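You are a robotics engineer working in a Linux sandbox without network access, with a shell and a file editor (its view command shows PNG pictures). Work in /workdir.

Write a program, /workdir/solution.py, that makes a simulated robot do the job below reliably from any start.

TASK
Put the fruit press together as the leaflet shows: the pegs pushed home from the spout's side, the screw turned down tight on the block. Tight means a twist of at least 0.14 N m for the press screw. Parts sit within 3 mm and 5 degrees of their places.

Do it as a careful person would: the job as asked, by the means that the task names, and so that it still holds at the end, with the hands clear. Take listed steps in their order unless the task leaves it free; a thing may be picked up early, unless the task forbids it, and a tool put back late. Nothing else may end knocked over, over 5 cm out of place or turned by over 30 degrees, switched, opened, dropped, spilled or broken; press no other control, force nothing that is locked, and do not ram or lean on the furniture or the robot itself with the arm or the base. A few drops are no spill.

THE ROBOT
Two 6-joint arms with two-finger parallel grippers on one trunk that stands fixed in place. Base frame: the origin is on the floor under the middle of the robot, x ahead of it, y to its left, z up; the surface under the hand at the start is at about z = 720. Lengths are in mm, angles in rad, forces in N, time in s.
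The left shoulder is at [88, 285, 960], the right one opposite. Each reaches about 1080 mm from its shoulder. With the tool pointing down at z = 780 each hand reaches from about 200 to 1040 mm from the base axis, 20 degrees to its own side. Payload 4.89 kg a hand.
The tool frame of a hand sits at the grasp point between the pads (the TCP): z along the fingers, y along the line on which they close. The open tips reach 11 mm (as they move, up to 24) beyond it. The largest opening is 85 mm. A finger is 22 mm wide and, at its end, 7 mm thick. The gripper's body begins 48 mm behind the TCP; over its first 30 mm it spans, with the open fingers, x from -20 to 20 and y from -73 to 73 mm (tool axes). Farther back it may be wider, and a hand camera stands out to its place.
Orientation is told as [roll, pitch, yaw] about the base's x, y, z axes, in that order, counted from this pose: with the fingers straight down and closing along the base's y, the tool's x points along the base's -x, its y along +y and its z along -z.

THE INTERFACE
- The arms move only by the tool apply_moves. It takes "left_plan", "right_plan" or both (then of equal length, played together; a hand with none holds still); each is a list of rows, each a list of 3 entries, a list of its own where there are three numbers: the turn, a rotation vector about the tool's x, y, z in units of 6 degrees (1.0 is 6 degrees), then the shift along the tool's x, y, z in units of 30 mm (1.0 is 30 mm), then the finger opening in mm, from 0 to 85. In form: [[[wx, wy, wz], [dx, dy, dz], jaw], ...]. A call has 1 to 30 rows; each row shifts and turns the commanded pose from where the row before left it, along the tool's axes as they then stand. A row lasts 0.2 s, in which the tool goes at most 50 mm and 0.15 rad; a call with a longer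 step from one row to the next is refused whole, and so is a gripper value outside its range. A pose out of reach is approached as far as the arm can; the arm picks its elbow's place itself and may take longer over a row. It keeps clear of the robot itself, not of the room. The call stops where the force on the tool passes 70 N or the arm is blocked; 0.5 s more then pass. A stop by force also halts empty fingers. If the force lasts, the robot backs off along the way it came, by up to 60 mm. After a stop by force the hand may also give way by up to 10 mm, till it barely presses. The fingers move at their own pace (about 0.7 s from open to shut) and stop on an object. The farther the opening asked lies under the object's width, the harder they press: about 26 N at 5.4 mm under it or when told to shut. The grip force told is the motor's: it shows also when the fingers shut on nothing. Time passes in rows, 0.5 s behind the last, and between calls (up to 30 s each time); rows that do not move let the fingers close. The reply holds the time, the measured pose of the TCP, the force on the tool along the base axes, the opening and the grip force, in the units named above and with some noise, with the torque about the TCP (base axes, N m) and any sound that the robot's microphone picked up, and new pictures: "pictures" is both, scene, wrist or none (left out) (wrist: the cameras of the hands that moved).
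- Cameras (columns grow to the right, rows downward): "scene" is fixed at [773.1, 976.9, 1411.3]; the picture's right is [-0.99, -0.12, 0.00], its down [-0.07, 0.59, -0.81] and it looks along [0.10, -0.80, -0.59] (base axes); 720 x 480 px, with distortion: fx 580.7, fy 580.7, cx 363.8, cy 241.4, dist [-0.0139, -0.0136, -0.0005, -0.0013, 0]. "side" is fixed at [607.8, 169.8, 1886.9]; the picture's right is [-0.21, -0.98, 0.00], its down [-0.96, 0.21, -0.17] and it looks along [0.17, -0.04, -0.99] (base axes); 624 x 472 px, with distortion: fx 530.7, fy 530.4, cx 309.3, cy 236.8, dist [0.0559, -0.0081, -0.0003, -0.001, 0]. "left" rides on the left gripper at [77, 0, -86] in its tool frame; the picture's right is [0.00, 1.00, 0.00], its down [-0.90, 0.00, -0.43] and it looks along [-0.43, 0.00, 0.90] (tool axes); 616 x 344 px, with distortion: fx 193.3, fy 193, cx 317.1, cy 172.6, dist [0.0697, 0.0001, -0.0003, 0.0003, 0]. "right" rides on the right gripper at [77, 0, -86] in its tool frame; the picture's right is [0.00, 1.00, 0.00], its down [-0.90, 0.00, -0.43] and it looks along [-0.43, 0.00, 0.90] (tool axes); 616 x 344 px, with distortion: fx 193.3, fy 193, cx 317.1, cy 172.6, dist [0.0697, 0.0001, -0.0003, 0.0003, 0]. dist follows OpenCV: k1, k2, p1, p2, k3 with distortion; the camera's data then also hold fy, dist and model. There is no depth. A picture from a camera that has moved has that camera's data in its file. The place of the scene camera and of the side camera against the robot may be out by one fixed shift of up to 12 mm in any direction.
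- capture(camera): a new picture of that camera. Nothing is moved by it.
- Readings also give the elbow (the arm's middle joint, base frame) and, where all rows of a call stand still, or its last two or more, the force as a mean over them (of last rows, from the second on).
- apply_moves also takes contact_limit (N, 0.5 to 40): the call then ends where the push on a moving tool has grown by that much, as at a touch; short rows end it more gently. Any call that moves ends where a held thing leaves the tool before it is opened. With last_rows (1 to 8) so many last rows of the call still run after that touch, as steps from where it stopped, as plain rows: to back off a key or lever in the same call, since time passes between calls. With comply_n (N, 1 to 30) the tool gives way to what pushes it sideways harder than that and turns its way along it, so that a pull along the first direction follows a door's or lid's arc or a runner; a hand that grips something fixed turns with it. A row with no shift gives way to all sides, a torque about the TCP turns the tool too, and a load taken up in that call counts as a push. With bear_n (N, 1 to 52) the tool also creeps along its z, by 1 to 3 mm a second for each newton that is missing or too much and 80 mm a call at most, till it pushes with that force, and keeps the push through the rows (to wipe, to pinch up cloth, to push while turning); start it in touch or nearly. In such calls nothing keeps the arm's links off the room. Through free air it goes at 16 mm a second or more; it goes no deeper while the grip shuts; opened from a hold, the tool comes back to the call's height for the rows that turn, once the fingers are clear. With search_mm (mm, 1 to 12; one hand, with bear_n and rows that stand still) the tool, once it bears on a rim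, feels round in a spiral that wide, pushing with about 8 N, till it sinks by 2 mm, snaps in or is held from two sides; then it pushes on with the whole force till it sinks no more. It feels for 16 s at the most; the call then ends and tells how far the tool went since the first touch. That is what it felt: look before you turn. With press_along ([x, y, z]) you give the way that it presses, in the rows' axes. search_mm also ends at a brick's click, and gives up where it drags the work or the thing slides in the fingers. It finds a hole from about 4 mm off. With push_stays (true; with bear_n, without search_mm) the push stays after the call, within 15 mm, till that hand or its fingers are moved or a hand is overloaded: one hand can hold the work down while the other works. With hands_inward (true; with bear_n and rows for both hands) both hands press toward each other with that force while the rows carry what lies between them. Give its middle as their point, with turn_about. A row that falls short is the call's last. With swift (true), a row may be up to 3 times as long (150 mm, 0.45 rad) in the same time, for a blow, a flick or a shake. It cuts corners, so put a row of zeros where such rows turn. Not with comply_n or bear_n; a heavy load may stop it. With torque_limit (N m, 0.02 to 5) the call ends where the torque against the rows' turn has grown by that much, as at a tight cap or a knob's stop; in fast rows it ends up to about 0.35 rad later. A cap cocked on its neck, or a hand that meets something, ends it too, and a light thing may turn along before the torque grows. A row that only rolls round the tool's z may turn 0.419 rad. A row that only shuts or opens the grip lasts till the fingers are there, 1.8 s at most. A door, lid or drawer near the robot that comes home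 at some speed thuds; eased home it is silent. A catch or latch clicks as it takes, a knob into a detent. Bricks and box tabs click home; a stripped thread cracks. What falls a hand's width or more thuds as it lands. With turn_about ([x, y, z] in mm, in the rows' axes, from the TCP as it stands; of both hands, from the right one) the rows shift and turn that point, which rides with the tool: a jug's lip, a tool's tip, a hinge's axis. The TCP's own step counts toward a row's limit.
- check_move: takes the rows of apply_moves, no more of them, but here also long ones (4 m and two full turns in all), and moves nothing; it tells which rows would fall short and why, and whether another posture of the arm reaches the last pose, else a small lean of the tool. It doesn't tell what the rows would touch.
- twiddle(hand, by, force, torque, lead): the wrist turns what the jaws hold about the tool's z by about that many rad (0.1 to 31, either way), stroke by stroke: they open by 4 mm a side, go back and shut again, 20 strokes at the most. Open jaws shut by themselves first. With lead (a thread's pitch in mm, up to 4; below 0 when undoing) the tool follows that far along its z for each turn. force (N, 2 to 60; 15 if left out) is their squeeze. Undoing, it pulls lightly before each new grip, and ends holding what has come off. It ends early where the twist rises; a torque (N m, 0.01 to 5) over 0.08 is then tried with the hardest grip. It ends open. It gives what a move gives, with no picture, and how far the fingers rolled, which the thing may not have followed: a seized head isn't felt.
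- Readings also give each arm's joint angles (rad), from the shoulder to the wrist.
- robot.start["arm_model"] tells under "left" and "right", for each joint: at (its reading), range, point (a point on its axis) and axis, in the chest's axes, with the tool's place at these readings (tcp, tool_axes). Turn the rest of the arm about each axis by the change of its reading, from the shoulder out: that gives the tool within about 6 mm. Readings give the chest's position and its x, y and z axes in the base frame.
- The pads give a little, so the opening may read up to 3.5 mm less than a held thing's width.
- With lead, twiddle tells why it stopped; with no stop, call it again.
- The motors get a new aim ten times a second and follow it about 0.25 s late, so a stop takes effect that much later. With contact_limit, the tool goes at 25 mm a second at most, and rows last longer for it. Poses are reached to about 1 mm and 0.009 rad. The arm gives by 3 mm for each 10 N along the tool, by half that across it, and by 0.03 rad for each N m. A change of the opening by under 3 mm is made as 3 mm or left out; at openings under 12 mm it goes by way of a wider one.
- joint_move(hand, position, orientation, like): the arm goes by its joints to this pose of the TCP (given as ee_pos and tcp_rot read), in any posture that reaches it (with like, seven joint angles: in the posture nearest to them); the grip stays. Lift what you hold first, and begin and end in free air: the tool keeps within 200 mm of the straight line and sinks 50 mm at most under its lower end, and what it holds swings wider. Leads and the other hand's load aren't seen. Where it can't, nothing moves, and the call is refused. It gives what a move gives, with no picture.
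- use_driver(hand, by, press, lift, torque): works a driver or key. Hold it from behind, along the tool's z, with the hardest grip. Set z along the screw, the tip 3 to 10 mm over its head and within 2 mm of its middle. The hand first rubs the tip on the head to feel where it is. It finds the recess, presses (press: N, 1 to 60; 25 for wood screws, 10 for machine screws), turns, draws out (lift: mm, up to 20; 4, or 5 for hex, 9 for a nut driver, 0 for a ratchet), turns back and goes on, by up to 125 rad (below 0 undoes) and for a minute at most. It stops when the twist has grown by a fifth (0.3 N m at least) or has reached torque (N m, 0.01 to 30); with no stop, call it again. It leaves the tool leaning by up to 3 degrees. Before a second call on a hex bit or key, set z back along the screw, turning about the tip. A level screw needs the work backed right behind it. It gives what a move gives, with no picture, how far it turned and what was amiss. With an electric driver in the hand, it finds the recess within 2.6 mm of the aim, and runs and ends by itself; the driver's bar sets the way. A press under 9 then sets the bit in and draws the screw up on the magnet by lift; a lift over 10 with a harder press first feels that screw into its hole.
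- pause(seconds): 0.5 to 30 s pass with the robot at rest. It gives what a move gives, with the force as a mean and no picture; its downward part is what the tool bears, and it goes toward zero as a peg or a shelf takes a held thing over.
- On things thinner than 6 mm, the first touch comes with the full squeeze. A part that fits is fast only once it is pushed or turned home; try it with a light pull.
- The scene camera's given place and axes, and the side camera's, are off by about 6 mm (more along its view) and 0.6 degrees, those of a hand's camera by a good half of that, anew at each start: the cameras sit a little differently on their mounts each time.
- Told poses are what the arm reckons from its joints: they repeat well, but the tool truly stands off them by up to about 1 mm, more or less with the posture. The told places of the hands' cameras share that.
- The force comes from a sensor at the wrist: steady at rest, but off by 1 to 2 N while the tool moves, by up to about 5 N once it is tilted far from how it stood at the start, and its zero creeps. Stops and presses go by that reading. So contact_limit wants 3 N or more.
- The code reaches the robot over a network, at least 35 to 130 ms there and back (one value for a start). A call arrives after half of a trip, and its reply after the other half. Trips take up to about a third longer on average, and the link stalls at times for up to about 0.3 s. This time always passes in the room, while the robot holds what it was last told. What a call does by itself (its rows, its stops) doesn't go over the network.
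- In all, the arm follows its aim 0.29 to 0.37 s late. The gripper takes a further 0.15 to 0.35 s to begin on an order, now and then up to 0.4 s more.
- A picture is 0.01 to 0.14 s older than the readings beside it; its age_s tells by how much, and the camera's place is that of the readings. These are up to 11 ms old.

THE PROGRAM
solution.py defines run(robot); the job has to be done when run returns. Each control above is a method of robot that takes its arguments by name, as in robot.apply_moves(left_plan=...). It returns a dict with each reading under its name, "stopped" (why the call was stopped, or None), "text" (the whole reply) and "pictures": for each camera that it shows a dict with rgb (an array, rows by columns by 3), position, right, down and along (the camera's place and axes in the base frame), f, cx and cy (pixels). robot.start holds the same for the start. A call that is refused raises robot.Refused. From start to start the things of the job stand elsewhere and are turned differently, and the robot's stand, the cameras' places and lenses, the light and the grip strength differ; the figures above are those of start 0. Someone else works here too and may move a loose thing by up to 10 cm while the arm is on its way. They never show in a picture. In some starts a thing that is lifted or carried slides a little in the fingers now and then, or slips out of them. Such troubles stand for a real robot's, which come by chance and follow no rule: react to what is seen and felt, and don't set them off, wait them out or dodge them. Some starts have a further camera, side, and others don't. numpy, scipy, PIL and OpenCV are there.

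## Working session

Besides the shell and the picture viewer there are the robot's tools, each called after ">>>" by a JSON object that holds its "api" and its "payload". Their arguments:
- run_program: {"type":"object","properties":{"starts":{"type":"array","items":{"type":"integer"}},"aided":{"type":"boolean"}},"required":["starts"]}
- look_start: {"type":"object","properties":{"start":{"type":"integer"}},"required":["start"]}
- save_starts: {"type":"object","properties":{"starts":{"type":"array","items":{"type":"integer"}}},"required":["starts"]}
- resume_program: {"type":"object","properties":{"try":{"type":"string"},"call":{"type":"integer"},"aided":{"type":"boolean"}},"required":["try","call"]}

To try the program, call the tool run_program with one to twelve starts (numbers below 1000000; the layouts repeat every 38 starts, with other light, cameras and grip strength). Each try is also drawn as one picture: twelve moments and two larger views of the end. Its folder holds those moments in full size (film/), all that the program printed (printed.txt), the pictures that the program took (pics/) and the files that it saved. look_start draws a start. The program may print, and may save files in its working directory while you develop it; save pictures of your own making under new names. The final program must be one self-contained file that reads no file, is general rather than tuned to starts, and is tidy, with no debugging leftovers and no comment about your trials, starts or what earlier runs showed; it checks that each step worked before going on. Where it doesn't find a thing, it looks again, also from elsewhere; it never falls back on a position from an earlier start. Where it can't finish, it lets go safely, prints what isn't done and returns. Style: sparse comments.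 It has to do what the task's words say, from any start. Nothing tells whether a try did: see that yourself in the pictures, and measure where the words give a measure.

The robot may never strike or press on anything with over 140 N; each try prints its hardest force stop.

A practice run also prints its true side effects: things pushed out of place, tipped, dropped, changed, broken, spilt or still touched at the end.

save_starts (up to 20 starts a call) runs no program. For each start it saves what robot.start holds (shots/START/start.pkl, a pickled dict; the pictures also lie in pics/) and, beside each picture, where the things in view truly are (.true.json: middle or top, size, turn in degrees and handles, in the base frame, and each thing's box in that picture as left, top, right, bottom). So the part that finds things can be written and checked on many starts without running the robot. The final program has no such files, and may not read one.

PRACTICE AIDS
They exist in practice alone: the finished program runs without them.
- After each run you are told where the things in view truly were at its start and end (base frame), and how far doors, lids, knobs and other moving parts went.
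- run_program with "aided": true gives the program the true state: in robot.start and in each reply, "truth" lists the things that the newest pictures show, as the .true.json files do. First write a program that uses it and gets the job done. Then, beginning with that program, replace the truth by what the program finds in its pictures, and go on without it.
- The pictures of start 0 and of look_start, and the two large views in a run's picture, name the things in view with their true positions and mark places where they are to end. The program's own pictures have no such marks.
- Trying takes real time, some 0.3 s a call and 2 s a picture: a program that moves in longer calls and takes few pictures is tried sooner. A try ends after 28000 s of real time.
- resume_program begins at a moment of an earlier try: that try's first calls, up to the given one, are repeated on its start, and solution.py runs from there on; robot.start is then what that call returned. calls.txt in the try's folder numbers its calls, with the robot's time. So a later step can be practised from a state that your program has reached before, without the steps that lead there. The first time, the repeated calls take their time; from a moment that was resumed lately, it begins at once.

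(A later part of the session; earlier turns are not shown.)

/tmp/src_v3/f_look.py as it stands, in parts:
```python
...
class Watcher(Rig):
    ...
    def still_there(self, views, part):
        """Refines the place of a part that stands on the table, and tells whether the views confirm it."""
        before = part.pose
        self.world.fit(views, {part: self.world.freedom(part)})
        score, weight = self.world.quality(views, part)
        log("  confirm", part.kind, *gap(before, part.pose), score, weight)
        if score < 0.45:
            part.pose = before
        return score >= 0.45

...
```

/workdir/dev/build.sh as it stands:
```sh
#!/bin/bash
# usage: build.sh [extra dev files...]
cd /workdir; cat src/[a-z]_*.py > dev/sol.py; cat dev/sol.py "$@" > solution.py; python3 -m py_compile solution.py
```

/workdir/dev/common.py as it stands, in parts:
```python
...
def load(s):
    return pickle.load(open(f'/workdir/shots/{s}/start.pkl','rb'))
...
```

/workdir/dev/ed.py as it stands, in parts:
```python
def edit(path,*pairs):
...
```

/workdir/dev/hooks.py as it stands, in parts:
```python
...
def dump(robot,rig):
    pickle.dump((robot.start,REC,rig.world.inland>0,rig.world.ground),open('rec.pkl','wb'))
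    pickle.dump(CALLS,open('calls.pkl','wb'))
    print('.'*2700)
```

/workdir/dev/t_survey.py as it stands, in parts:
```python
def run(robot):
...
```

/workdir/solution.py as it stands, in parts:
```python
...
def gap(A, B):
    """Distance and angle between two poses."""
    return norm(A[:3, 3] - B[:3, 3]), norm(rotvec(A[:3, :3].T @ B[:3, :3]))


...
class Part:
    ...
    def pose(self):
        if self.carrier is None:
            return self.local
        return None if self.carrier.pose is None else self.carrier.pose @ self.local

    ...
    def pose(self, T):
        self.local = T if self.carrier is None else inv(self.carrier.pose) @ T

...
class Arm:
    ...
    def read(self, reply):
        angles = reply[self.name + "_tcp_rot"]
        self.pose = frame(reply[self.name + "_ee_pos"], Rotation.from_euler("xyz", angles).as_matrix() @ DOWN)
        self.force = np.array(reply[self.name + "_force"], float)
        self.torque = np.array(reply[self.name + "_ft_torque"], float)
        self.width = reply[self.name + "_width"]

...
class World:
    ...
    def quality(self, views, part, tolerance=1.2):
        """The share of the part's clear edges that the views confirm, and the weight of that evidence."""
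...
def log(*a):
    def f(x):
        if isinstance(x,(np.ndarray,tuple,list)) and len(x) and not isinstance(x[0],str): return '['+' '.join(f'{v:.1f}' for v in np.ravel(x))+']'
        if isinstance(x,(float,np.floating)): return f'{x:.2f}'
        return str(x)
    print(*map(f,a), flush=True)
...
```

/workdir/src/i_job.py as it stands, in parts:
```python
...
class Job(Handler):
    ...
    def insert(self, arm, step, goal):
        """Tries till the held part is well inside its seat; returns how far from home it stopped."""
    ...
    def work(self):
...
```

```bash
cd /workdir && cat src/i_job.py
```

```text
# ---------------------------------------------------------------- the job

def post_wish(grip):
    """The camera should look from the side of the short tenon."""
    return 0 if grip.tool[2, 0] < 0 else 8


def peg_wish(grip):
    """The hand leans toward the tip with its camera behind, so that it sees the hole."""
    lean = np.degrees(np.arcsin(grip.tool[0, 2]))
    return abs(lean - 22) / 2 if 10 < lean < 35 and grip.tool[0, 0] < 0 else np.inf


def beam_wish(grip):
    return 0 if grip.cost < 20 else np.inf


def screw_wish(grip):
    """By the knob, with the camera on the side of the tip."""
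    return 0 if grip.width > 40 and grip.tool[2, 0] < -0.3 and grip.tool[2, 2] < 0.05 else np.inf


class Step:
    """A part's place in the base's frame, the way out of it, and how far out the part first meets its seat."""

    def __init__(self, name, spot, turns, way, mouth, wish=None):
        self.name, self.kind, self.spot, self.turns = name, name.split()[-1], np.array(spot, float), turns
        self.way, self.mouth, self.wish = way, mouth, wish
        self.leeway = 2.2 if self.kind in ("peg", "basket") else 6.0


ENDS = (POST_X, -POST_X)
BEAM_FOOT = POST_FOOT + SHOULDER
HALF_TURNS = [np.eye(4), spin(Z, np.pi)]
ANY_TURN = [spin(Z, a) for a in ROUND]


def peg_steps(name, hole):
    return [Step(name, (x, SIDE_Y, POST_FOOT + hole), [spin(Z, -np.pi / 2)], Y, PEG_SHAFT, peg_wish) for x in ENDS]


STEPS = [
    *[Step("post", (x, 0, POST_FOOT), HALF_TURNS, Z, SILL_TOP - POST_FOOT, post_wish) for x in ENDS[::-1]],
    *peg_steps("lower peg", LOW_HOLE),
    Step("basket", (0, 0, PAN_FLOOR), ANY_TURN, Z, PAN_TOP - PAN_FLOOR),
    Step("block", (0, 0, PAN_FLOOR + PULP_TOP), ANY_TURN, Z, BASKET_TOP - PULP_TOP),
    Step("beam", (0, 0, BEAM_FOOT), HALF_TURNS, Z, 230 - SHOULDER, beam_wish),
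    *peg_steps("upper peg", HIGH_HOLE),
    Step("screw", (0, 0, BEAM_FOOT + NUT_TOP - SCREW_TIP), ANY_TURN, Z, SCREW_TIP, screw_wish)]

# Where to try in turn when a part misses its seat: shifts along and across the pads in mm, a turn in degrees.
SEARCH = [(0, 0, 0), (0, 0, 0), (2.2, 0, 0), (-2.2, 0, 0), (0, 2.2, 0), (0, -2.2, 0), (4.4, 0, 0), (-4.4, 0, 0),
          (2, 2, 1), (-2, -2, -1), (-2, 2, -1), (2, -2, 1)]
TIGHT = 0.235
# How a fitted part sags, the play that it has in its seat, and the ways in which it may have missed its place.
LOOSENESS = collections.defaultdict(
    lambda: (np.eye(4), np.zeros(6), np.array([0, 0, 8, 0, 0, 0.0])),
    basket=(np.eye(4), np.zeros(6), np.array([5, 5, 1, 0, 0, 0.0])),
    peg=(frame(Z * -0.6, turn(Y * -0.042)), np.array([0.6, 0, 0, 0, 0, 2.5]), np.array([0, 8, 0, 0, 0, 0.0])))


@functools.lru_cache(None)
def low_balls():
    """The parts of the hand that come near the table while the lower pegs go in."""
    balls = hand_balls(30)
    balls = balls[balls[:, 3] > 10]
    poses = [frame((x, y, 52), pointing(-np.pi / 2, rad(25))) for x in ENDS for y in (50, 85, 120)]
    balls = np.vstack([np.c_[apply(T, balls[:, :3]), balls[:, 3]] for T in poses])
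    return balls[balls[:, 2] - balls[:, 3] < 100]


def headroom(site, P):
    """How tall a thing may be at these points without hindering the work at this site."""
    P = apply(inv(site), np.concatenate([P[..., :2], np.full_like(P[..., :1], site[2, 3])], -1))[..., :2]
    room = np.where(np.hypot(np.maximum(np.abs(P[..., 0]) - POST_X, 0), P[..., 1]) < 94, 0.0, 300.0)
    for *centre, height, r in low_balls():
        room = np.where(norm(P - centre, axis=-1) < r + 12, np.minimum(room, height - r - 12), room)
    return room


class Job(Handler):
    def __init__(self, robot):
        super().__init__(robot)
        self.tight = False

    def fitted(self, step):
        return next((p for p in self.world.parts if p.step is step), None)

    def seat(self, step, site=None):
        site = self.base.pose if site is None else site
        place = site @ frame(step.spot)
        return Seat([place @ T for T in step.turns], site[:3, :3] @ step.way * (step.mouth + 14), step.wish)

    # ------------------------------------------------------------ the place of work

    def reach_at(self, site):
        """The least slack that the arms have in the hardest poses of the job."""
        def slack(arm, spots, lean, yaw=-np.pi / 2):
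            return min(arm.slack(site @ frame(spot, pointing(yaw, rad(lean)))) for spot in spots)

        posts = slack(self.left, [(x, 0, z) for x in ENDS for z in (132, 190)], 55)
        beam = max(slack(self.left, [(0, 0, 280)], 0, yaw) for yaw in (0, np.pi))
        pegs = min(max(slack(arm, [(x, 45, z), (x, 110, z)], 22) for arm in self.arms) for x in ENDS for z in (50, 240))
        return min(posts, beam, pegs, max(slack(arm, [(0, 0, 355)], 0) for arm in self.arms))

    def in_the_way(self, site):
        loose = [(p, apply(p.pose, p.shape.points)) for p in self.loose()]
        return [p for p, P in loose if (headroom(site, P) < P[:, 2] - site[2, 3]).any()]

    def choose_site(self):
        """A place for the base, spout toward the robot, that the arms reach and where little is in the way."""
        world, options = self.world, []
        grid = itertools.product(range(690, 860, 15), range(-140, 200, 20), rad((60, 75, 90, 105)))
        for site in [self.base.pose] + [flat(x, y, world.z, yaw) for x, y, yaw in grid]:
            feet = apply(site, [(a, b, 0) for a in (-67, 67) for b in (-80, 80)])
            corners = apply(site, [(a, b, 0) for a in (-140, 0, 140) for b in (-90, 0, 200)])
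            reach = self.reach_at(site)
            if reach > 12 and lookup(world.inland, feet).min() > 30 and lookup(world.fixture_gap, corners).min() > 50:
                cost = sum({"peg": 1.0, "stand": 20.0}.get(p.kind, 1.5) for p in self.in_the_way(site))
                options.append((cost - min(reach, 30) / 20 - (site is self.base.pose), site))
        if not options:
            raise Trouble("there is no room to work")
        return min(options, key=lambda option: option[0])[1]

    def set_base(self):
        if self.base.pose is None:
            raise Trouble("the base is not to be found")
        stays = self.fitted(STEPS[0]) and (self.reach_at(self.base.pose) > 0 or self.fitted(STEPS[4]))
        site = self.base.pose if stays else self.choose_site()
        log("site", site[:3, 3], np.degrees(heading(site[:, 0])), *[p.kind for p in self.in_the_way(site)])
        self.ceiling = headroom(site, GRID)
        moves = site is not self.base.pose
        for part in sorted(self.in_the_way(site), key=lambda p: p.middle()[0]):
            if part.kind != "stand" and not self.move_aside(part, functools.partial(self.handy, part, site)) and moves:
                raise Trouble(f"the {part.kind} is in the way")
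        if moves:
            self.put_down(self.fetch([self.base], spot_on_table(site), 14).arm, site)

    def handy(self, part, site, pose):
        """Whether the part can be taken from that pose to its place in a press at the site."""
        before, self.base.pose = self.base.pose, site
        plan = self.plan(part, self.seat(next(s for s in STEPS if s.kind == part.kind)), pose)
        self.base.pose = before
        return plan

    # ------------------------------------------------------------ fitting a part

    def sight_press(self, view):
        if self.world.quality([view], self.base)[1] > 6:
            before = self.base.pose
            self.world.fit([view], {self.base: STANDING})
            score, weight = self.world.quality([view], self.base)
            log("  press", (inv(before) @ self.base.pose)[:3, 3], np.degrees(gap(before, self.base.pose)[1]), score, weight)
            if score < 0.35:
                self.base.pose = before
                if weight > 10:
                    raise Trouble("the press is not where it was")

    def line_up(self, arm, step, goal, proof):
        """Brings the held part in front of its seat, by sight."""
        def wanted(out):
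            seat = self.seat(step)
            return shifted(seat.goals[goal], unit(seat.entry) * (step.mouth + out))

        part = arm.held
        # The beam hides the press from the camera, so the first look is taken from beside it.
        aside = self.base.pose[:3, 1] * (48 if step.kind == "beam" else 0)
        self.travel(arm, shifted(wanted(14), aside) @ inv(part.local))
        for number in range(4):
            view = self.look_at_load(arm, proof)
            if number == 0 or step.kind != "beam":
                self.sight_press(view)
            d, a = gap(part.pose, wanted(7))
            if d < 2 and a < rad(1.5):
                break
            self.move(arm, wanted(7) @ inv(part.local))

    def push(self, arm, home, way, mouth):
        """Feels its way toward home, giving way sideways; returns how far from home it stopped."""
        self.settle(arm, shifted(home, way * (mouth + 4)))
        self.rest()
        zero, aside, out = arm.force, np.zeros(3), mouth + 4
        while out > -3.5:
            out -= 1.5 if out > mouth - 7 or out < 5 else min(4.0, out - 3)
            for _ in range(4):
                self.line(arm, shifted(home, way * out + aside))
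                force = arm.force - zero
                across = force - way * (force @ way)
                if norm(across) < 1.8:
                    break
                aside = aside + across * min(0.2, 0.8 / norm(across))
            if force @ way > 2.2:
                break
        left = (arm.pose - home)[:3, 3] @ way
        log("  push", out, left, force, aside)
        return left

    def insert(self, arm, step, goal):
        """Tries till the held part is well inside its seat; returns how far from home it stopped."""
        for number, (a, b, twist) in enumerate(SEARCH):
            self.line_up(arm, step, goal, 0.12 if number else 0.25)
            seat = self.seat(step)
            way = unit(seat.entry)
            along = unit(np.cross(way, arm.pose[:3, 1])) if step.kind != "peg" else Z
            place = seat.goals[goal]
            place = frame(place[:3, 3] + along * a + np.cross(way, along) * b, turn(way * rad(twist)) @ place[:3, :3])
            home = place @ inv(arm.held.local)
            left = self.push(arm, home, way, step.mouth)
            if left < (22 if step.kind == "peg" else min(step.mouth - 10, 15)):
                return left
            self.move(arm, shifted(home, way * (step.mouth + 8)), 10)
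        raise Trouble(f"the {step.name} does not go in")

    def misfit(self, arm, part):
        """Looks at a fitted part; returns how far it is from its place, and how well it is seen there."""
        view, step = self.see(arm), part.step
        self.sight_press(view)
        seat = self.seat(step)
        sag, play, error = LOOSENESS[step.kind]
        part.pose = min(seat.goals, key=lambda T: gap(T, part.pose)[1]) @ sag
        self.world.fit([view], {part: play}, (4, 3, 2, 1.5))
        place = part.pose
        starts = [shifted(place, unit(seat.entry) * out) for out in range(0, int(step.mouth) - 12, 7)]
        pose, gain = self.world.rival(view, part, starts, play + error)
        off = (pose - place)[:3, 3]
        if gain > 0.1 and (norm(off) if step.kind == "basket" else off @ unit(seat.entry)) > step.leeway:
            part.pose = pose
        score, weight = self.world.quality([view], part)
        log("  misfit", part.kind, (pose - place)[:3, 3] @ self.base.pose[:3, :3], gain, score, weight)
        return gap(place, part.pose)[0], score

    def see_peg_home(self, peg, felt=0.0):
        """Looks at a fitted peg and, while it stands out, pushes it on with the shut finger tips."""
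        def touching():
            place = self.seat(peg.step).goals[0]
            axes = pointing(heading(place[:, 0]), rad(22))
            return frame(apply(place, (-PEG_HEAD, 0, -2)), axes) @ frame((11, 0, -tip_reach(0)))

        way, step = self.base.pose[:3, 1], peg.step
        arm = max(self.arms, key=lambda a: (min(a.slack(touching()), 10), -gap(a.pose, touching())[0]))
        self.park(self.other(arm))
        for last in (False, False, True):
            self.travel(arm, backed(shifted(touching(), way * -22), 40), 30)
            out, score = self.misfit(arm, peg)
            out = max(out, felt) if score > 0.42 else 36
            if out < step.leeway or last:
                break
            self.travel(arm, shifted(touching(), way * (out + 10)), 0)
            felt = self.push(arm, touching(), way, out + 4)
            self.move(arm, shifted(arm.pose, way * 10))
        if score < 0.3:
            peg.hand_over(None, None)
            raise Trouble(f"the {step.name} is not in its hole")

    def fit_part(self, step):
        parts, lift = [p for p in self.loose() if p.kind == step.kind], LIFT
        if not parts:
            raise Trouble(f"the {step.name} is not to be found")
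        for extra in (0, 0, 3):
            _, arm, _, goal = self.fetch(parts, self.seat(step), lift)
            part = arm.held
            left = self.insert(arm, step, goal)
            self.let_go(arm)
            part.hand_over(self.base, self.seat(step).goals[goal], step)
            if step.kind == "peg":
                return self.see_peg_home(part, left)
            if self.misfit(arm, part)[0] < step.leeway + extra:
                return
            part.hand_over(None, part.pose)
            parts, lift = [part], step.mouth + 10
        raise Trouble(f"the {step.name} does not sit in its place")

    # ------------------------------------------------------------ the screw

    def tighten(self):
        screw = self.fitted(STEPS[-1])
        arm = max(self.arms, key=lambda a: a.slack(self.base.pose @ frame((0, 0, 355), pointing(-np.pi / 2))))
        self.park(self.other(arm))

        def over(height=0.0):
            """The hand at the knob, rolled back as far as it goes, with the pads along two of the knob's sides."""
            T = frame(apply(screw.pose, Z * (KNOB + tip_reach(50) - 12 + height)), pointing(heading(screw.pose[:, 1])))
            return T @ spin(Z, np.ceil((arm.solve(T)[0][5] - rad(165)) / rad(60)) * rad(60))

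        self.travel(arm, over(35), 72)
        log("  over", np.degrees(arm.solve(arm.pose)[0]))
        self.sight_press(self.see(arm))
        try:
            for _ in range(12):
                back = arm.solve(over())[0][5] - arm.solve(arm.aim)[0][5]
                self.play({arm: [arm.aim @ spin(Z, -a) for a in np.linspace(0, back, 2 + int(abs(back) / 0.35))[1:]]})
                if self.feel(arm, over(), 8, 5) > 4:
                    raise Trouble("the fingers met something above the knob")
                self.rest()
                zero = arm.torque[2]
                self.set_jaw(arm, 0)
                log("  knob", arm.width, arm.force, screw.local[:3, 3])
                if arm.width < 40:
                    raise Trouble("the knob was not caught")
                self.tight = self.stroke(arm, screw, zero)
                if self.tight:
                    return
                self.set_jaw(arm, 72)
            raise Trouble("the screw does not get tight")
        finally:
            self.set_jaw(arm, 72)
            self.move(arm, backed(arm.pose, 35), 15)

    def stroke(self, arm, screw, zero):
        """Turns the screw by 240 degrees, in small steps when it nears the block; tells whether it is tight."""
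        turned, stopped = 0, None
        while turned < 240:
            spare = screw.local[2, 3] - (PAN_FLOOR + PULP_TOP + BLOCK_TOP)
            gentle = spare < 5.5 or arm.torque[2] - zero > 0.12 or stopped
            rows, angle = (1, 4) if gentle else (int(min(6, (240 - turned) / 10, (spare - 5) * 4.5)) or 1, 10)
            plan = [[[0, 0, angle / 6], [0, 0, 0], 0]] * rows
            before = arm.pose
            reply = self.robot.apply_moves(pictures="none", bear_n=4, torque_limit=0.3, **{arm.name + "_plan": plan})
            stopped = self.note(reply)["stopped"]
            arm.aim = arm.pose
            roll = rotvec(before[:3, :3].T @ arm.pose[:3, :3])[2]
            screw.pose = screw.pose @ frame(Z * -PITCH * roll / (2 * np.pi), turn(-Z * roll))
            turned += rows * angle
            log("   turn", turned, spare, arm.pose[2, 3] - self.world.z, f"{arm.torque[2] - zero:.3f}", arm.force, (stopped or "")[:60])
            if gentle and (arm.torque[2] - zero > TIGHT or stopped and "torque" in stopped):
                if not -10 < spare < 9:
                    raise Trouble("the screw binds, but not on the block")
                return True
        return False

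    # ------------------------------------------------------------ the whole

    def free_hands(self):
        for arm in self.arms:
            if arm.held:
                self.put_down(arm, arm.held_from)

    def assemble(self):
        self.free_hands()
        self.take_stock()
        self.set_base()
        for step in STEPS:
            if not self.fitted(step):
                self.fit_part(step)
        if not self.tight:
            self.tighten()
        for step in STEPS[::-1]:
            if step.kind == "peg":
                self.see_peg_home(self.fitted(step))

    def withdraw(self):
        """Sets down what is still held and takes both hands away."""
        for arm in self.arms:
            with contextlib.suppress(Trouble, self.robot.Refused):
                if arm.held:
                    self.put_down(arm, arm.held_from)
            with contextlib.suppress(Trouble, self.robot.Refused):
                if arm.held:
                    self.feel(arm, shifted(arm.pose, Z * (self.world.z - arm.pose[2, 3])), 5, 3)
                    self.let_go(arm)
                self.park(arm)

    def missing(self):
        """What is not done."""
        def off(step):
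            part = self.fitted(step)
            return not part or step.kind != "screw" and gap(part.pose, self.seat(step).goals[0])[0] > 3

        return [step.name for step in STEPS if off(step)] + ["tightening"] * (not self.tight)

    def work(self):
        for _ in range(12):
            try:
                self.assemble()
                break
            except (Trouble, self.robot.Refused) as trouble:
                print("Setback:", trouble)
        self.withdraw()
        print("Not done: " + ", ".join(self.missing()) if self.missing() else "The press is put together.")
```

```bash
cd /workdir && cat dev/hooks.py dev/run1.py dev/run3.py dev/rec.py dev/brief.py dev/fz.py dev/ed.py dev/off.py; ls runs | tr '\n' ' '; df -h . | tail -1
```

```text
import pickle, time
CLOCK=[0]
def log(*a):
    def f(x):
        if isinstance(x,(np.ndarray,tuple,list)) and len(x) and not isinstance(x[0],str): return '['+' '.join(f'{v:.1f}' for v in np.ravel(x))+']'
        if isinstance(x,(float,np.floating)): return f'{x:.2f}'
        return str(x)
    print(*map(f,a), flush=True)
REC=[]; CALLS=[]
NAMES={'base':'press base','beam':'press beam','post':'press post','peg':'press peg','basket':'slatted basket','block':'pressing block','stand':'screw block','screw':'press screw'}
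def record(rig):
    robot=rig.robot
    class R:
        def __getattr__(s,k):
            f=getattr(robot,k)
            if k not in ('apply_moves','pause'): return f
            def g(**kw):
                r=f(**kw); CALLS.append({k:v for k,v in r.items() if k not in('pictures','text','truth')}); CLOCK[0]=r['t']
                snd=[l for l in r['text'].split('\n') if 'sound' in l or 'thud' in l or 'crack' in l]
                if snd: log('SOUND',r['t'],*snd)
                return r
            return g
        def capture(s,camera):
            r=robot.capture(camera=camera); w=rig.world
            REC.append(dict(cam=camera,pic=r['pictures'][camera],arms={a.name:(a.pose,a.width,a.correction) for a in rig.arms},z=w.z,t=CLOCK[0],
                parts=[(p.pose,getattr(p.carrier,'name',None),p.local,p.step and STEPS.index(p.step)+1,getattr(p.carrier,'held_grip',None)) for p in w.parts],truth=r.get('truth')))
            print(f'  #{len(REC)-1}@{CLOCK[0]:.0f}',end='')
            arm=rig.left if camera=='left' else rig.right; T=r.get('truth'); p=arm.held
            if T and p:
                c=[t for t in (T['things'] if isinstance(T,dict) else T) if t['name']==NAMES[p.kind]]
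                P=arm.pose@arm.held_grip
                if c:
                    t=min(c,key=lambda t:norm(np.array(t['centre'])-p.middle(P))); ax=P[2,0 if p.kind=='peg' else 2]
                    print(' TRUE',np.round((t['centre']-p.middle(P))@arm.pose[:3,:3]).astype(int),'tilt',t.get('tilt'),round(np.degrees(np.arccos(np.clip(ax,-1,1)))),end='')
            return r
    rig.robot=R()
def dump(robot,rig):
    pickle.dump((robot.start,REC,rig.world.inland>0,rig.world.ground),open('rec.pkl','wb'))
    pickle.dump(CALLS,open('calls.pkl','wb'))
    print('.'*2700)
def run(robot):
    rig=Job(robot); record(rig)
    try: rig.work()
    finally: dump(robot,rig)
class Butter(Job):
    """Recovery test: lets each part fall once somewhere on its way."""
    def __init__(s,robot):
        super().__init__(robot); s.rng=np.random.default_rng(int(abs(robot.start['left_ee_pos'][0]*10))); s.dropped=set(); s.armed=False
    def line_up(s,arm,step,goal,proof):
        if step not in s.dropped and not (step.name=='lower peg' and step is STEPS[3]): s.dropped.add(step); s.armed=True
        super().line_up(arm,step,goal,proof)
    def play(s,plans,**o):
        arm,poses=next(iter(plans.items()))
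        if s.armed and arm.held and len(poses)>4:
            s.armed=False; k=int(len(poses)*s.rng.uniform(0.25,0.95)); L=arm.held
            a=max(k-6,0)
            if a: super().play({arm:poses[:a]})
            rows=arm.rows(poses[a:k+3],0)
            for r in rows[max(k-a-2,0):]: r[2]=min(arm.width+14,85)
            s.note(s.robot.apply_moves(pictures='none',**{arm.name+'_plan':rows})); arm.aim=arm.pose; s.rest(1.0); s.set_jaw(arm,0)
            log('draw-DROP',L.kind,apply(inv(s.base.pose),L.middle(poses[k]@L.local)).round())
            return 'dropped'
        return super().play(plans,**o)
    def take_stock(s):
        super().take_stock()
        if any(p.pose is None for p in s.world.parts if p.kind!='stand'):
            for step in STEPS:
                if not s.fitted(step) and sum(p.kind==step.kind for p in s.loose())<sum(t.kind==step.kind and not s.fitted(t) for t in STEPS): s.lost=step.kind
            raise KeyError('lost '+getattr(s,'lost','?'))
def run(robot):
    rig=Butter(robot); record(rig)
    try:
        for _ in range(22):
            try: rig.assemble(); break
            except (Trouble,robot.Refused) as e: print('Setback:',e)
            except KeyError as e: print('Not found',e); break
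        rig.withdraw(); print("Not done: " + ", ".join(rig.missing()) if rig.missing() else "The press is put together.")
    finally: dump(robot,rig)
from off import *
class Rec:
    def __init__(s,run,cls=None):
        s.start,s.R,s.table,s.ground=pickle.load(open(f'/workdir/runs/{run}/rec.pkl','rb'))
        s.rig=(cls or Job)(FakeRobot(s.start)); s.w=s.rig.world; s.w.inland,s.w.ground=ndimage.distance_transform_edt(s.table)*CELL,s.ground
    def at(s,k):
        e=s.R[k]; rig=s.rig; s.w.z=e['z']
        for a in rig.arms: a.pose,a.width,a.correction=e['arms'][a.name]; a.held=None
        arm=rig.left if e['cam']=='left' else rig.right
        v=View(e['pic'],arm,rig.other(arm)); arm.pose=v.tool
        for p,(pose,holder,grip,seat,*fg) in zip(s.w.parts,e['parts']):
            p.seat=seat; p.hand_over(None,pose)
            if holder:
                a=rig.left if holder=='left' else rig.right; a.held=p; p.hand_over(a,a.pose@grip); a.held_grip=fg[0] if fg else grip
            elif seat and fg: p.hand_over(rig.base,pose,STEPS[seat-1])
        s.arm=arm; s.truth=e['truth']
        return v
NAMES={'base':'press base','beam':'press beam','post':'press post','peg':'press peg','basket':'slatted basket','block':'pressing block','stand':'screw block','screw':'press screw'}
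def true_of(truth,p):
    th=truth['things'] if isinstance(truth,dict) else truth
    c=[t for t in th or [] if t['name']==NAMES[p.kind]]
    return min(c,key=lambda t:norm(np.array(t['centre'])-p.middle())) if c else None
if __name__=='__main__':
    r=Rec(sys.argv[1]); sc=float(sys.argv[2]); x0,y0,x1,y1=map(int,sys.argv[3].split(',')); cols=int(sys.argv[4]); ims=[]
    for k in map(int,sys.argv[5:]):
        v=r.at(k); im=draw(r.w,v,sc)[int(y0*sc):int(y1*sc),int(x0*sc):int(x1*sc)].copy()
        cv2.putText(im,str(k),(3,16),0,0.6,(0,255,255),2); ims.append(im)
    while len(ims)%cols: ims.append(ims[0]*0)
    cv2.imwrite('/workdir/dev/v/a.png',np.vstack([np.hstack(ims[i:i+cols]) for i in range(0,len(ims),cols)]))
import sys,re,glob
for d in sorted(glob.glob(f'/workdir/runs/{sys.argv[1]}*')):
    out=[]; t=0
    for l in open(d+'/printed.txt'):
        for m in re.finditer(r'#(\d+)@(\d+)',l): k,t=m[1],int(m[2])
        l=re.sub(r'\s*#\d+@\d+','',l); l=re.sub(r' TRUE \[.*?\] tilt \S+ \S+','',l).strip(); w=l.split()
        if not w: continue
        if w[0]=='take': out.append(f'{w[1]}{w[2][0].upper()}'+(f'({w[3][:-3]})' if float(w[3])<20 else ''))
        elif w[0]=='down': out[-1]+='*'+('' if 4<float(w[1])<8.5 else f'[down {w[1]}]')
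        elif w[0]=='push':
            if float(w[2])>2.2: out.append(f'<{float(w[2]):.0f}>')
        elif w[0]=='in' and w[1]=='hand':
            m=re.findall(r'\[(.*?)\]',l); v=[float(x) for x in m[0].split()]; a=[float(x) for x in m[1].split()]
            if max(map(abs,v))>4 or max(map(abs,a))>3: out.append(f'slid#{k}[{m[0]};{a[1]}]')
        elif w[0]=='misfit':
            m=re.search(r'\[(.*?)\] (\S+) (\S+)',l); v=[float(x) for x in m[1].split()]
            if (float(m[2])>0.1 and max(map(abs,v))>2.2) or (w[1]=='peg' and float(m[3])<0.55): out.append(f'misfit#{k}[{m[1]}]g{m[2]}q{m[3]}')
        elif w[0]=='confirm':
            if float(w[4])<0.55 or float(w[2])>4: out.append(f'conf#{k}:{w[1]},{w[2]},q{w[4]}')
        elif w[0]=='detect':
            if t>110 and 'site' in ' '.join(out): out.append(f'det:{w[1]},{w[2]}')
        elif w[0]=='turn': last=w[4]; lastsp=w[2]
        elif w[0]=='Setback:': out.append(f'\n   !!{t}s #{k} {l[9:]}!!')
        elif w[0]=='slip': out.append('{slip h%.0f}'%(float(w[4][:-1])-720))
        elif w[0]=='SOUND': out.append('{'+w[-1]+'}')
        elif w[0] in('draw','draw-DROP','Not','Traceback') or (w[0]=='stop:' and 'changed by' not in l and 'left the tool' not in l): out.append('{'+l[:110]+'}')
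        elif w[0]=='site': out.append('site'+l[4:] if 'site' not in ' '.join(out) else '')
        elif w[0]=='knob': pass
        elif w[0]=='The': out.append(f'DONE {t}s torque {last} spare {lastsp}')
        elif 'Error' in l: out.append(l)
    print(d.split('/')[-1],' '.join(out))
from rec import *
# fz.py scale box cols run:k ...
sc=float(sys.argv[1]); x0,y0,x1,y1=map(int,sys.argv[2].split(',')); cols=int(sys.argv[3]); ims=[]; cur=None
for a in sys.argv[4:]:
    s,k=a.split(':'); k=int(k)
    if s!=cur: r=None; r=Rec(s.replace('_','_start')); cur=s
    v=r.at(k)
    raw=cv2.resize(r.R[k]['pic']['rgb'][:,:,::-1],None,fx=sc,fy=sc,interpolation=cv2.INTER_CUBIC)[int(y0*sc):int(y1*sc),int(x0*sc):int(x1*sc)].copy()
    im=draw(r.w,v,sc)[int(y0*sc):int(y1*sc),int(x0*sc):int(x1*sc)].copy()
    cv2.putText(im,a,(3,16),0,0.6,(0,255,255),2); ims.append(np.clip(np.vstack([raw,im])*1.3,0,255).astype(np.uint8))
while len(ims)%cols: ims.append(ims[0]*0)
cv2.imwrite('/workdir/dev/v/a.png',np.vstack([np.hstack(ims[i:i+cols]) for i in range(0,len(ims),cols)]))
def edit(path,*pairs):
    path='/workdir/'+path; s=open(path).read()
    for a,b in pairs:
        if isinstance(a,tuple):
            i=s.index(a[0]); j=s.index(a[1],i) if a[1] else len(s); s=s[:i]+b+s[j:]
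        else:
            assert s.count(a)>=1,(path,a); s=s.replace(a,b)
    open(path,'w').write(s)
"""offline helpers"""
import sys,pickle,time,types,json,glob
sys.path[:0]=['/workdir/dev','/workdir/src']
import numpy as np, cv2
import sol
from sol import *
from common import truth, load
def _log(*a): print(*[np.round(x,2) if isinstance(x,(np.ndarray,float)) else x for x in a],flush=True)
sol.log=_log
def truth_pose(t):
    n=t['name'];c=np.array(t['centre']);y=rad(t['yaw'])
    if n=='press base': T=flat(*c[:2],720,y+np.pi); return 'base',T@frame((0,-1.5,0))
    if n=='press beam': return 'beam',flat(*c[:2],720,y)
    if n=='press post': return 'post',flat(c[0],c[1],737.5,y)@spin(X,-np.pi/2)@frame((0,0,-115))
    if n=='press peg': return 'peg',flat(c[0],c[1],728.3,y+np.pi/2)@frame((-9.5,0,0))
    if n=='slatted basket': return 'basket',flat(*c[:2],720,y)
    if n=='pressing block': return 'block',flat(*c[:2],720,y)
    if n=='screw block': return 'stand',flat(*c[:2],720,y)
    if n=='press screw': return 'screw',flat(c[0],c[1],720,y+np.pi)@SHAPES['screw'].rests[0]
    return None,None
class FakeRobot:
    def __init__(s,start): s.start=start
def survey(f,cls=None):
    start,pics=pickle.load(open(f,'rb'))
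    rig=(cls or Watcher)(FakeRobot(start)); views=[]
    for cam,pic,st in pics:
        for a in rig.arms: a.pose,a.width=st[a.name]
        arm=rig.left if cam=='left' else rig.right
        v=View(pic,arm,rig.other(arm)); v.rgb=pic['rgb']; views.append(v)
    return rig,views
def compare(world,s):
    T=[truth_pose(t) for t in truth(s%38)]; out=[]
    for p in world.parts:
        if p.pose is None: out.append(f'{p.kind}:MISSING'); continue
        c=[(norm(p.middle()-p.middle(t)),t) for k,t in T if k==p.kind]
        if not c: out.append(f'{p.kind}:notruth'); continue
        d,t=min(c,key=lambda e:e[0])
        ax={'base':1,'beam':0,'post':2,'peg':0,'screw':2}.get(p.kind)
        a=0 if ax is None else np.degrees(angle_between(p.pose[:3,ax],t[:3,ax]))
        if p.kind=='beam': a=min(a,180-a)
        out.append(f'{p.kind}:{d:.1f}/{a:.0f}'+('!!!' if d>4 or a>5 else ''))
    return ' '.join(out)
def draw(world,v,sc=2,parts=None):
    im=cv2.resize(np.clip(v.image,0,255).astype(np.uint8)[:,:,::-1],None,fx=sc,fy=sc,interpolation=cv2.INTER_CUBIC)
    for p in parts or world.known():
        o=world.outline(v,p)
        if o is None: continue
        off,con=world.measure(v,p,o,3)
        for u,g,vg in zip(v.project(apply(p.pose,o[0])),(np.abs(off)<1.2)&(con>4),o[3]):
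            cv2.circle(im,tuple(np.round((u+.5)*sc-.5).astype(int).tolist()),1,(255,255,0) if vg else (0,255,0) if g else (0,0,255),-1)
    return im
003_start0 004_start5 005_start0 006_start0 007_start1 007_start11 007_start13 007_start16 007_start2 007_start21 007_start22 007_start28 007_start30 007_start31 007_start37 007_start4 008_start4 008_start5 009_start4 009_start5 010_start5 010_start6 010_start7 011_start5 011_start6 011_start7 012_start0 012_start13 012_start21 012_start4 012_start7 012_start9 013_start42 013_start51 013_start59 014_start39 014_start41 014_start43 014_start44 014_start46 014_start48 014_start49 014_start50 015_start40 015_start52 015_start53 015_start54 015_start55 015_start56 015_start57 015_start58 015_start60 015_start61 015_start62 015_start79 016_start63 016_start64 016_start65 016_start66 016_start67 016_start68 016_start69 016_start70 016_start71 016_start72 016_start73 016_start75 017_start102 017_start104 017_start80 017_start81 017_start85 017_start88 017_start90 017_start94 h011_start5 h011_start6 h011_start7 h012_start0 h012_start13 h012_start21 h012_start4 h012_start7 h012_start9 /dev/vda        252G  9.5G   72G  12% /
```

```bash
cd /workdir && cat > dev/final.py <<'EOF'
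import ast,glob,sys
src=''.join(open(f).read() for f in sorted(glob.glob('/workdir/src/[a-z]_*.py')))
drop=set()
for n in ast.walk(ast.parse(src)):
    if isinstance(n,ast.Expr) and isinstance(n.value,ast.Call) and getattr(n.value.func,'id','')=='log':
        drop|=set(range(n.lineno,n.end_lineno+1))
out=''.join(l for i,l in enumerate(src.splitlines(True),1) if i not in drop)
out+='\n\ndef run(robot):\n    Job(robot).work()\n'
tree=ast.parse(out); assert 'log(' not in out.replace('np.log(','')
for f in ast.walk(tree):
    if isinstance(f,ast.FunctionDef):
        st={n.id for n in ast.walk(f) if isinstance(n,ast.Name) and isinstance(n.ctx,ast.Store)}|{a.arg for a in f.args.args}
        ld={n.id for n in ast.walk(f) if isinstance(n,ast.Name) and isinstance(n.ctx,ast.Load)}
        if st-ld-{'_','self'}: print('unused in',f.name,st-ld-{'_','self'})
names={n.id for n in ast.walk(tree) if isinstance(n,ast.Name) and isinstance(n.ctx,ast.Load)}|{n.attr for n in ast.walk(tree) if isinstance(n,ast.Attribute) and isinstance(n.ctx,ast.Load)}
defs={n.name for n in ast.walk(tree) if isinstance(n,(ast.FunctionDef,ast.ClassDef))}|{n.id for n in ast.walk(tree) if isinstance(n,ast.Name) and isinstance(n.ctx,ast.Store)}|{n.attr for n in ast.walk(tree) if isinstance(n,ast.Attribute) and isinstance(n.ctx,ast.Store)}
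print('never read:',defs-names-{'_','run','__init__'})
print('long lines:',sum(len(l)>125 for l in out.split('\n')),'lines',out.count('\n'))
open('/workdir/solution.py','w').write(out)
EOF
python3 - <<'EOF'
import sys; sys.path.insert(0,'/workdir/dev')
from ed import edit
edit('src/f_look.py',("""        score, weight = self.world.quality(views, part)
        log("  confirm", part.kind, *gap(before, part.pose), score, weight)""","""        score = self.world.quality(views, part)[0]
        log("  confirm", part.kind, *gap(before, part.pose), *self.world.quality(views, part))"""))
edit('src/i_job.py',("""        score, weight = self.world.quality([view], part)
        log("  misfit", part.kind, (pose - place)[:3, 3] @ self.base.pose[:3, :3], gain, score, weight)
        return gap(place, part.pose)[0], score""","""        log("  misfit", part.kind, (pose - place)[:3, 3] @ self.base.pose[:3, :3], gain, *self.world.quality([view], part))
        return gap(place, part.pose)[0], self.world.quality([view], part)[0]"""))
EOF
python3 dev/final.py; cat dev/common.py dev/t_survey.py; head -40 runs/017_start104/printed.txt | cut -c1-200; ls runs/017_start104 shots | head -70 | tr '\n' ' '
```

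```text
unused in edges {'eye'}
unused in edges {'eye'}
never read: set()
long lines: 0 lines 1743
import json,pickle,glob,numpy as np,cv2
def load(s):
    return pickle.load(open(f'/workdir/shots/{s}/start.pkl','rb'))
def truth(s):
    out={}
    for c in ['side','scene','left','right']:
        try: t=json.load(open(f'/workdir/shots/{s}/pics/000_{c}.true.json'))
        except Exception: continue
        for th in t['things']:
            out[(th['name'],tuple(th['centre']))]=th
    return list(out.values())
def run(robot):
    rig=Watcher(robot)
    cap=robot.capture; pics=[]
    see=rig.see
    class R:
        def __getattr__(s,k): return getattr(robot,k)
        def capture(s,camera):
            r=cap(camera=camera); pics.append((camera,r['pictures'][camera],{a.name:(a.pose,a.width) for a in rig.arms})); return r
    rig.robot=R()
    t=time.time()
    views=rig.tour()
    print(time.time()-t,time.process_time())
    pickle.dump((robot.start,pics),open('survey.pkl','wb'))
  #0@5  #1@9  #2@12  #3@16  #4@19  #5@23  #6@28  #7@34  #8@38  #9@41  #10@45  #11@48  #12@52  #13@57detect base 0.55
detect beam 0.55
detect post 0.63
detect post 0.56
detect basket 0.55
detect stand 0.69
detect block 0.55
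detect peg 0.75
detect peg 0.72
detect peg 0.66
detect peg 0.66
detect base 0.55
detect beam 0.55
detect post 0.56
detect post 0.55
detect basket 0.66
detect stand 0.86
detect block 0.73
detect screw 0.62
detect peg 0.67
detect peg 0.67
detect peg 0.66
detect peg 0.66
detect base 0.63
detect beam 0.66
detect post 0.66
detect peg 1.00
detect peg 0.95
site [780.0 80.0 720.7] 90.00
take base left 47.86 [-13.2 61.2 44.7 90.0 90.0 -95.6]
  #14@96  confirm base 2.71 0.01 0.87 49.98
  closed 4.00 [-3.3 0.9 0.7] [-0.2 -1.0 0.8]
  lifted 4.00 [-0.2 -0.2 -7.3] [-0.1 -0.4 -0.0]
  #15@102 TRUE [1 1 2] tilt 1 0  in hand base [-0.3 2.1 3.1] [-0.8 0.9 -0.0] 0.75 [-0.3 2.1 3.1]
  #16@105 TRUE [ 2 -1 -1] tilt 0 0  in hand base [-0.0 0.0 0.0] [0.0 -0.0 -0.0] 0.00 [-0.0 0.0 0.0]
   stop: stopped in row 14 (left hand): the force on the tool changed by as much as was asked; the commanded pose now l
  down 3.83 [-1.1 0.0 -4.4]
  #17@116  confirm base 1.24 0.00 0.82 48.86
take post left 42.69 [0.9 53.1 68.6 105.0 89.2 3.1]
  #18@122  confirm post 2.78 0.00 0.93 29.98
runs/017_start104: calls.pkl calls.txt film film.png pics printed.txt rec.pkl solution.py  shots: 0 1 10 11 12 13 14 15 16 17 18 19 2 20 21 22 23 24 25 26 27 28 29 3 30 31 32 33 34 35 36 37 4 5 6 7 8 9 
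```

```bash
cd /workdir && mkdir -p dev/tours && cat > dev/mktours.py <<'EOF'
from off import *
import os
for d in sorted(glob.glob('/workdir/runs/0[1-9]*_start*')):
    name=d.split('/')[-1]
    if int(name[:3])<14 or os.path.exists(f'/workdir/dev/tours/{name}.pkl') or not os.path.exists(d+'/rec.pkl'): continue
    start,R,_,_=pickle.load(open(d+'/rec.pkl','rb'))
    n=next(i for i,e in enumerate(R) if any(p[0] is not None for p in e['parts']))
    pics=[(e['cam'],e['pic'],{k:v[:2] for k,v in e['arms'].items()}) for e in R[:n]]
    cor={k:v[2] for k,v in R[n]['arms'].items()}
    start={k:v for k,v in start.items() if k!='truth'}
    start['pictures']={k:{a:b for a,b in v.items() if a!='rgb'} for k,v in start['pictures'].items()}
    pickle.dump((start,pics),open(f'/workdir/dev/tours/{name}.pkl','wb'))
    print(name,n,np.round(cor['left'],1),np.round(cor['right'],1),round(R[n]['z'],1))
EOF
cd dev && ./build.sh hooks.py 2>/dev/null; cd /workdir; dev/build.sh dev/hooks.py dev/run1.py; cd dev; OMP_NUM_THREADS=1 python3 mktours.py
```

```text
014_start39 14 [ 0.3 -2.3 -4.6 -0.5 -0.4 -0.7] [ 0.5  1.9 -0.4  0.1  0.2  0.2] 720.8
014_start41 14 [-1.2  0.2 12.4 -0.1 -0.1  0.1] [-1.2  2.3 -2.  -0.4  0.1 -0.4] 720.4
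014_start43 14 [ 1.2 -1.2  4.6  0.2 -0.2 -0. ] [-0.8  1.4  5.3  0.3  0.1 -0. ] 720.4
014_start44 14 [-1.1 -1.1  5.3 -0.2 -0.2  0.1] [-2.4  2.   0.4  0.2  0.3  0. ] 720.8
014_start46 14 [ 1.  -1.   1.   0.2 -0.4  0.3] [ 5.8 -2.4  0.   0.1  0.3 -0.1] 720.7
014_start48 14 [ 0.1 -1.6  3.9 -0.  -0.1  0.2] [-1.5  0.4 -4.2 -0.5  0.3  0.3] 719.8
014_start49 14 [ 1.4  0.1 -1.5 -0.  -0.6 -0.2] [ 0.1  2.   1.2 -0.3  0.3 -0. ] 720.5
014_start50 14 [ 2.   0.6 -3.2 -0.1  0.8 -0.4] [ 2.  -0.2  2.6  0.4 -0.4 -0.3] 720.9
015_start40 14 [-0.6  2.4 -2.   0.5  0.3 -0.1] [ 0.8 -3.   5.3  0.2 -0.2  0.2] 719.5
015_start52 14 [-0.9 -1.9 -7.5  0.1 -0.3 -0.5] [-1.8  0.4  2.1 -0.3  0.2  0.1] 721.2
015_start53 14 [-0.8 -2.2  0.8  0.1  0.   0.5] [-1.1 -2.4  2.4 -0.2 -0.3  0.2] 719.8
015_start54 14 [  1.8  -1.8 -12.2  -0.3  -0.1  -0.4] [ 0.6 -0.2  0.4 -0.  -0.4 -0.8] 720.4
015_start55 14 [-1.1  0.5  6.  -0.2  0.1 -0.7] [-0.1 -2.9  2.1 -0.4  0.2 -0.4] 719.8
015_start56 14 [ 1.9 -0.3  0.7  0.4 -0.4 -0. ] [-2.  -1.6  5.2  0.9 -0.3  0.8] 720.8
015_start57 14 [ 4.1  1.8 -0.7  0.1  0.6 -0.2] [ 2.1 -0.4 -0.7  0.7  0.5  0.2] 721.1
015_start58 14 [-3.4 -2.3 -4.2  0.9  0.1  0.4] [ 0.7  0.   0.2  1.3 -0.5 -0.3] 720.3
015_start60 14 [ 1.2 -1.2 -4.3  0.1  0.1  0. ] [-2.7 -2.4  0.2 -0.5  0.  -0.5] 720.8
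015_start61 14 [ 1.   4.9  4.4  0.3 -0.7 -0.3] [ 2.6 -0.8 -5.1  0.3 -0.6  0.3] 721.5
015_start62 14 [ 2.  -0.2 -6.  -0.1 -0.1 -0.6] [-1.6  1.1  1.8  0.1  0.3 -0.4] 720.7
015_start79 14 [-0.3  1.9 -2.3  0.   0.8  0.1] [-2.3  1.9  1.1  0.   0.2 -0. ] 720.7
016_start63 14 [-1.8  2.8 -1.8 -0.  -0.4  0.2] [ 0.  -0.9 10.  -0.7  0.1 -0.3] 721.3
016_start64 14 [ 3.  -0.8  3.3  0.1 -0.3  0.2] [ 2.3  0.6  6.3  0.   0.3 -0.1] 720.0
016_start65 14 [ 0.8 -0.6  4.5  0.   0.5  0.1] [ 2.8 -3.7  1.3 -0.1  0.1 -0.2] 720.4
016_start66 14 [ 2.6  1.9 -5.7 -0.   0.1 -0.4] [ 5.2 -1.3  9.2 -0.2 -0.3 -0.1] 719.8
016_start67 14 [-0.1  1.4 -1.  -0.2  0.6  0. ] [-3.6  1.7 -1.8 -0.1  0.1  0.2] 720.6
016_start68 14 [-3.1 -0.3 -3.  -0.2  0.1  0.6] [ 4.1 -1.3  8.5  0.2  0.1 -0.6] 719.9
016_start69 14 [-0.6 -5.8 -3.2  0.4  0.  -0.4] [ 1.2  3.3 -4.3  0.3  0.1  0.1] 720.0
016_start70 14 [-2.2 -0.4  2.3 -0.2  0.1  0.4] [ 1.   0.8  5.8 -0.9 -0.6  0.2] 719.9
016_start71 14 [-2.1  0.3 -1.4  0.2 -0.4  0.2] [-0.7  0.  -0.9 -0.4 -0.5 -0. ] 720.0
016_start72 14 [-0.1 -0.6 -8.   0.2  0.4 -0. ] [-3.3 -0.7  0.9 -0.2  0.  -0. ] 720.9
016_start73 14 [ 2.8 -0.3 -3.5  0.7  0.5 -0.6] [-3.7 -0.1  0.9 -0.1  0.3  0.4] 721.0
016_start75 14 [ 1.8  0.2 -3.3 -0.2  0.1 -0.4] [0.2 1.6 1.8 0.3 0.3 0.1] 719.8
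017_start102 14 [-2.7 -2.1 -3.  -0.2  0.4  0.3] [-0.9  1.  -6.4  0.4 -0.5 -0. ] 721.3
017_start104 14 [ 7.2  3.7 -2.3 -0.2 -0.3 -1.1] [ 4.7  2.8 -3.5  0.1  0.6 -0.2] 720.7
017_start80 14 [ 0.1  2.   5.2 -0.   0.3 -0.4] [ 2.7  1.  -0.3  0.5  0.1 -0.2] 721.1
017_start81 14 [ 3.9  0.1 -0.9  0.4 -0.1 -0.3] [ 4.1  0.1 -2.5  0.3 -0.6  0.6] 719.9
017_start85 14 [-1.7  1.8 -0.5  0.5 -0.6 -0.2] [-0.5 -0.   1.5  0.2  0.6  0. ] 720.1
017_start88 14 [ 1.2 -4.  -1.7 -0.4 -0.   0.1] [ 2.2  0.9  3.4  0.1  0.5 -0.5] 719.9
017_start90 14 [-2.   3.1 -5.1  0.   0.2  0.6] [-4.8 -1.3  6.7 -0.2  0.2  0.6] 720.2
017_start94 14 [ 1.8 -0.4 -3.3 -0.3  0.4 -0.1] [ 0.4 -2.6  5.3  0.4 -0.4  0.1] 720.0
```

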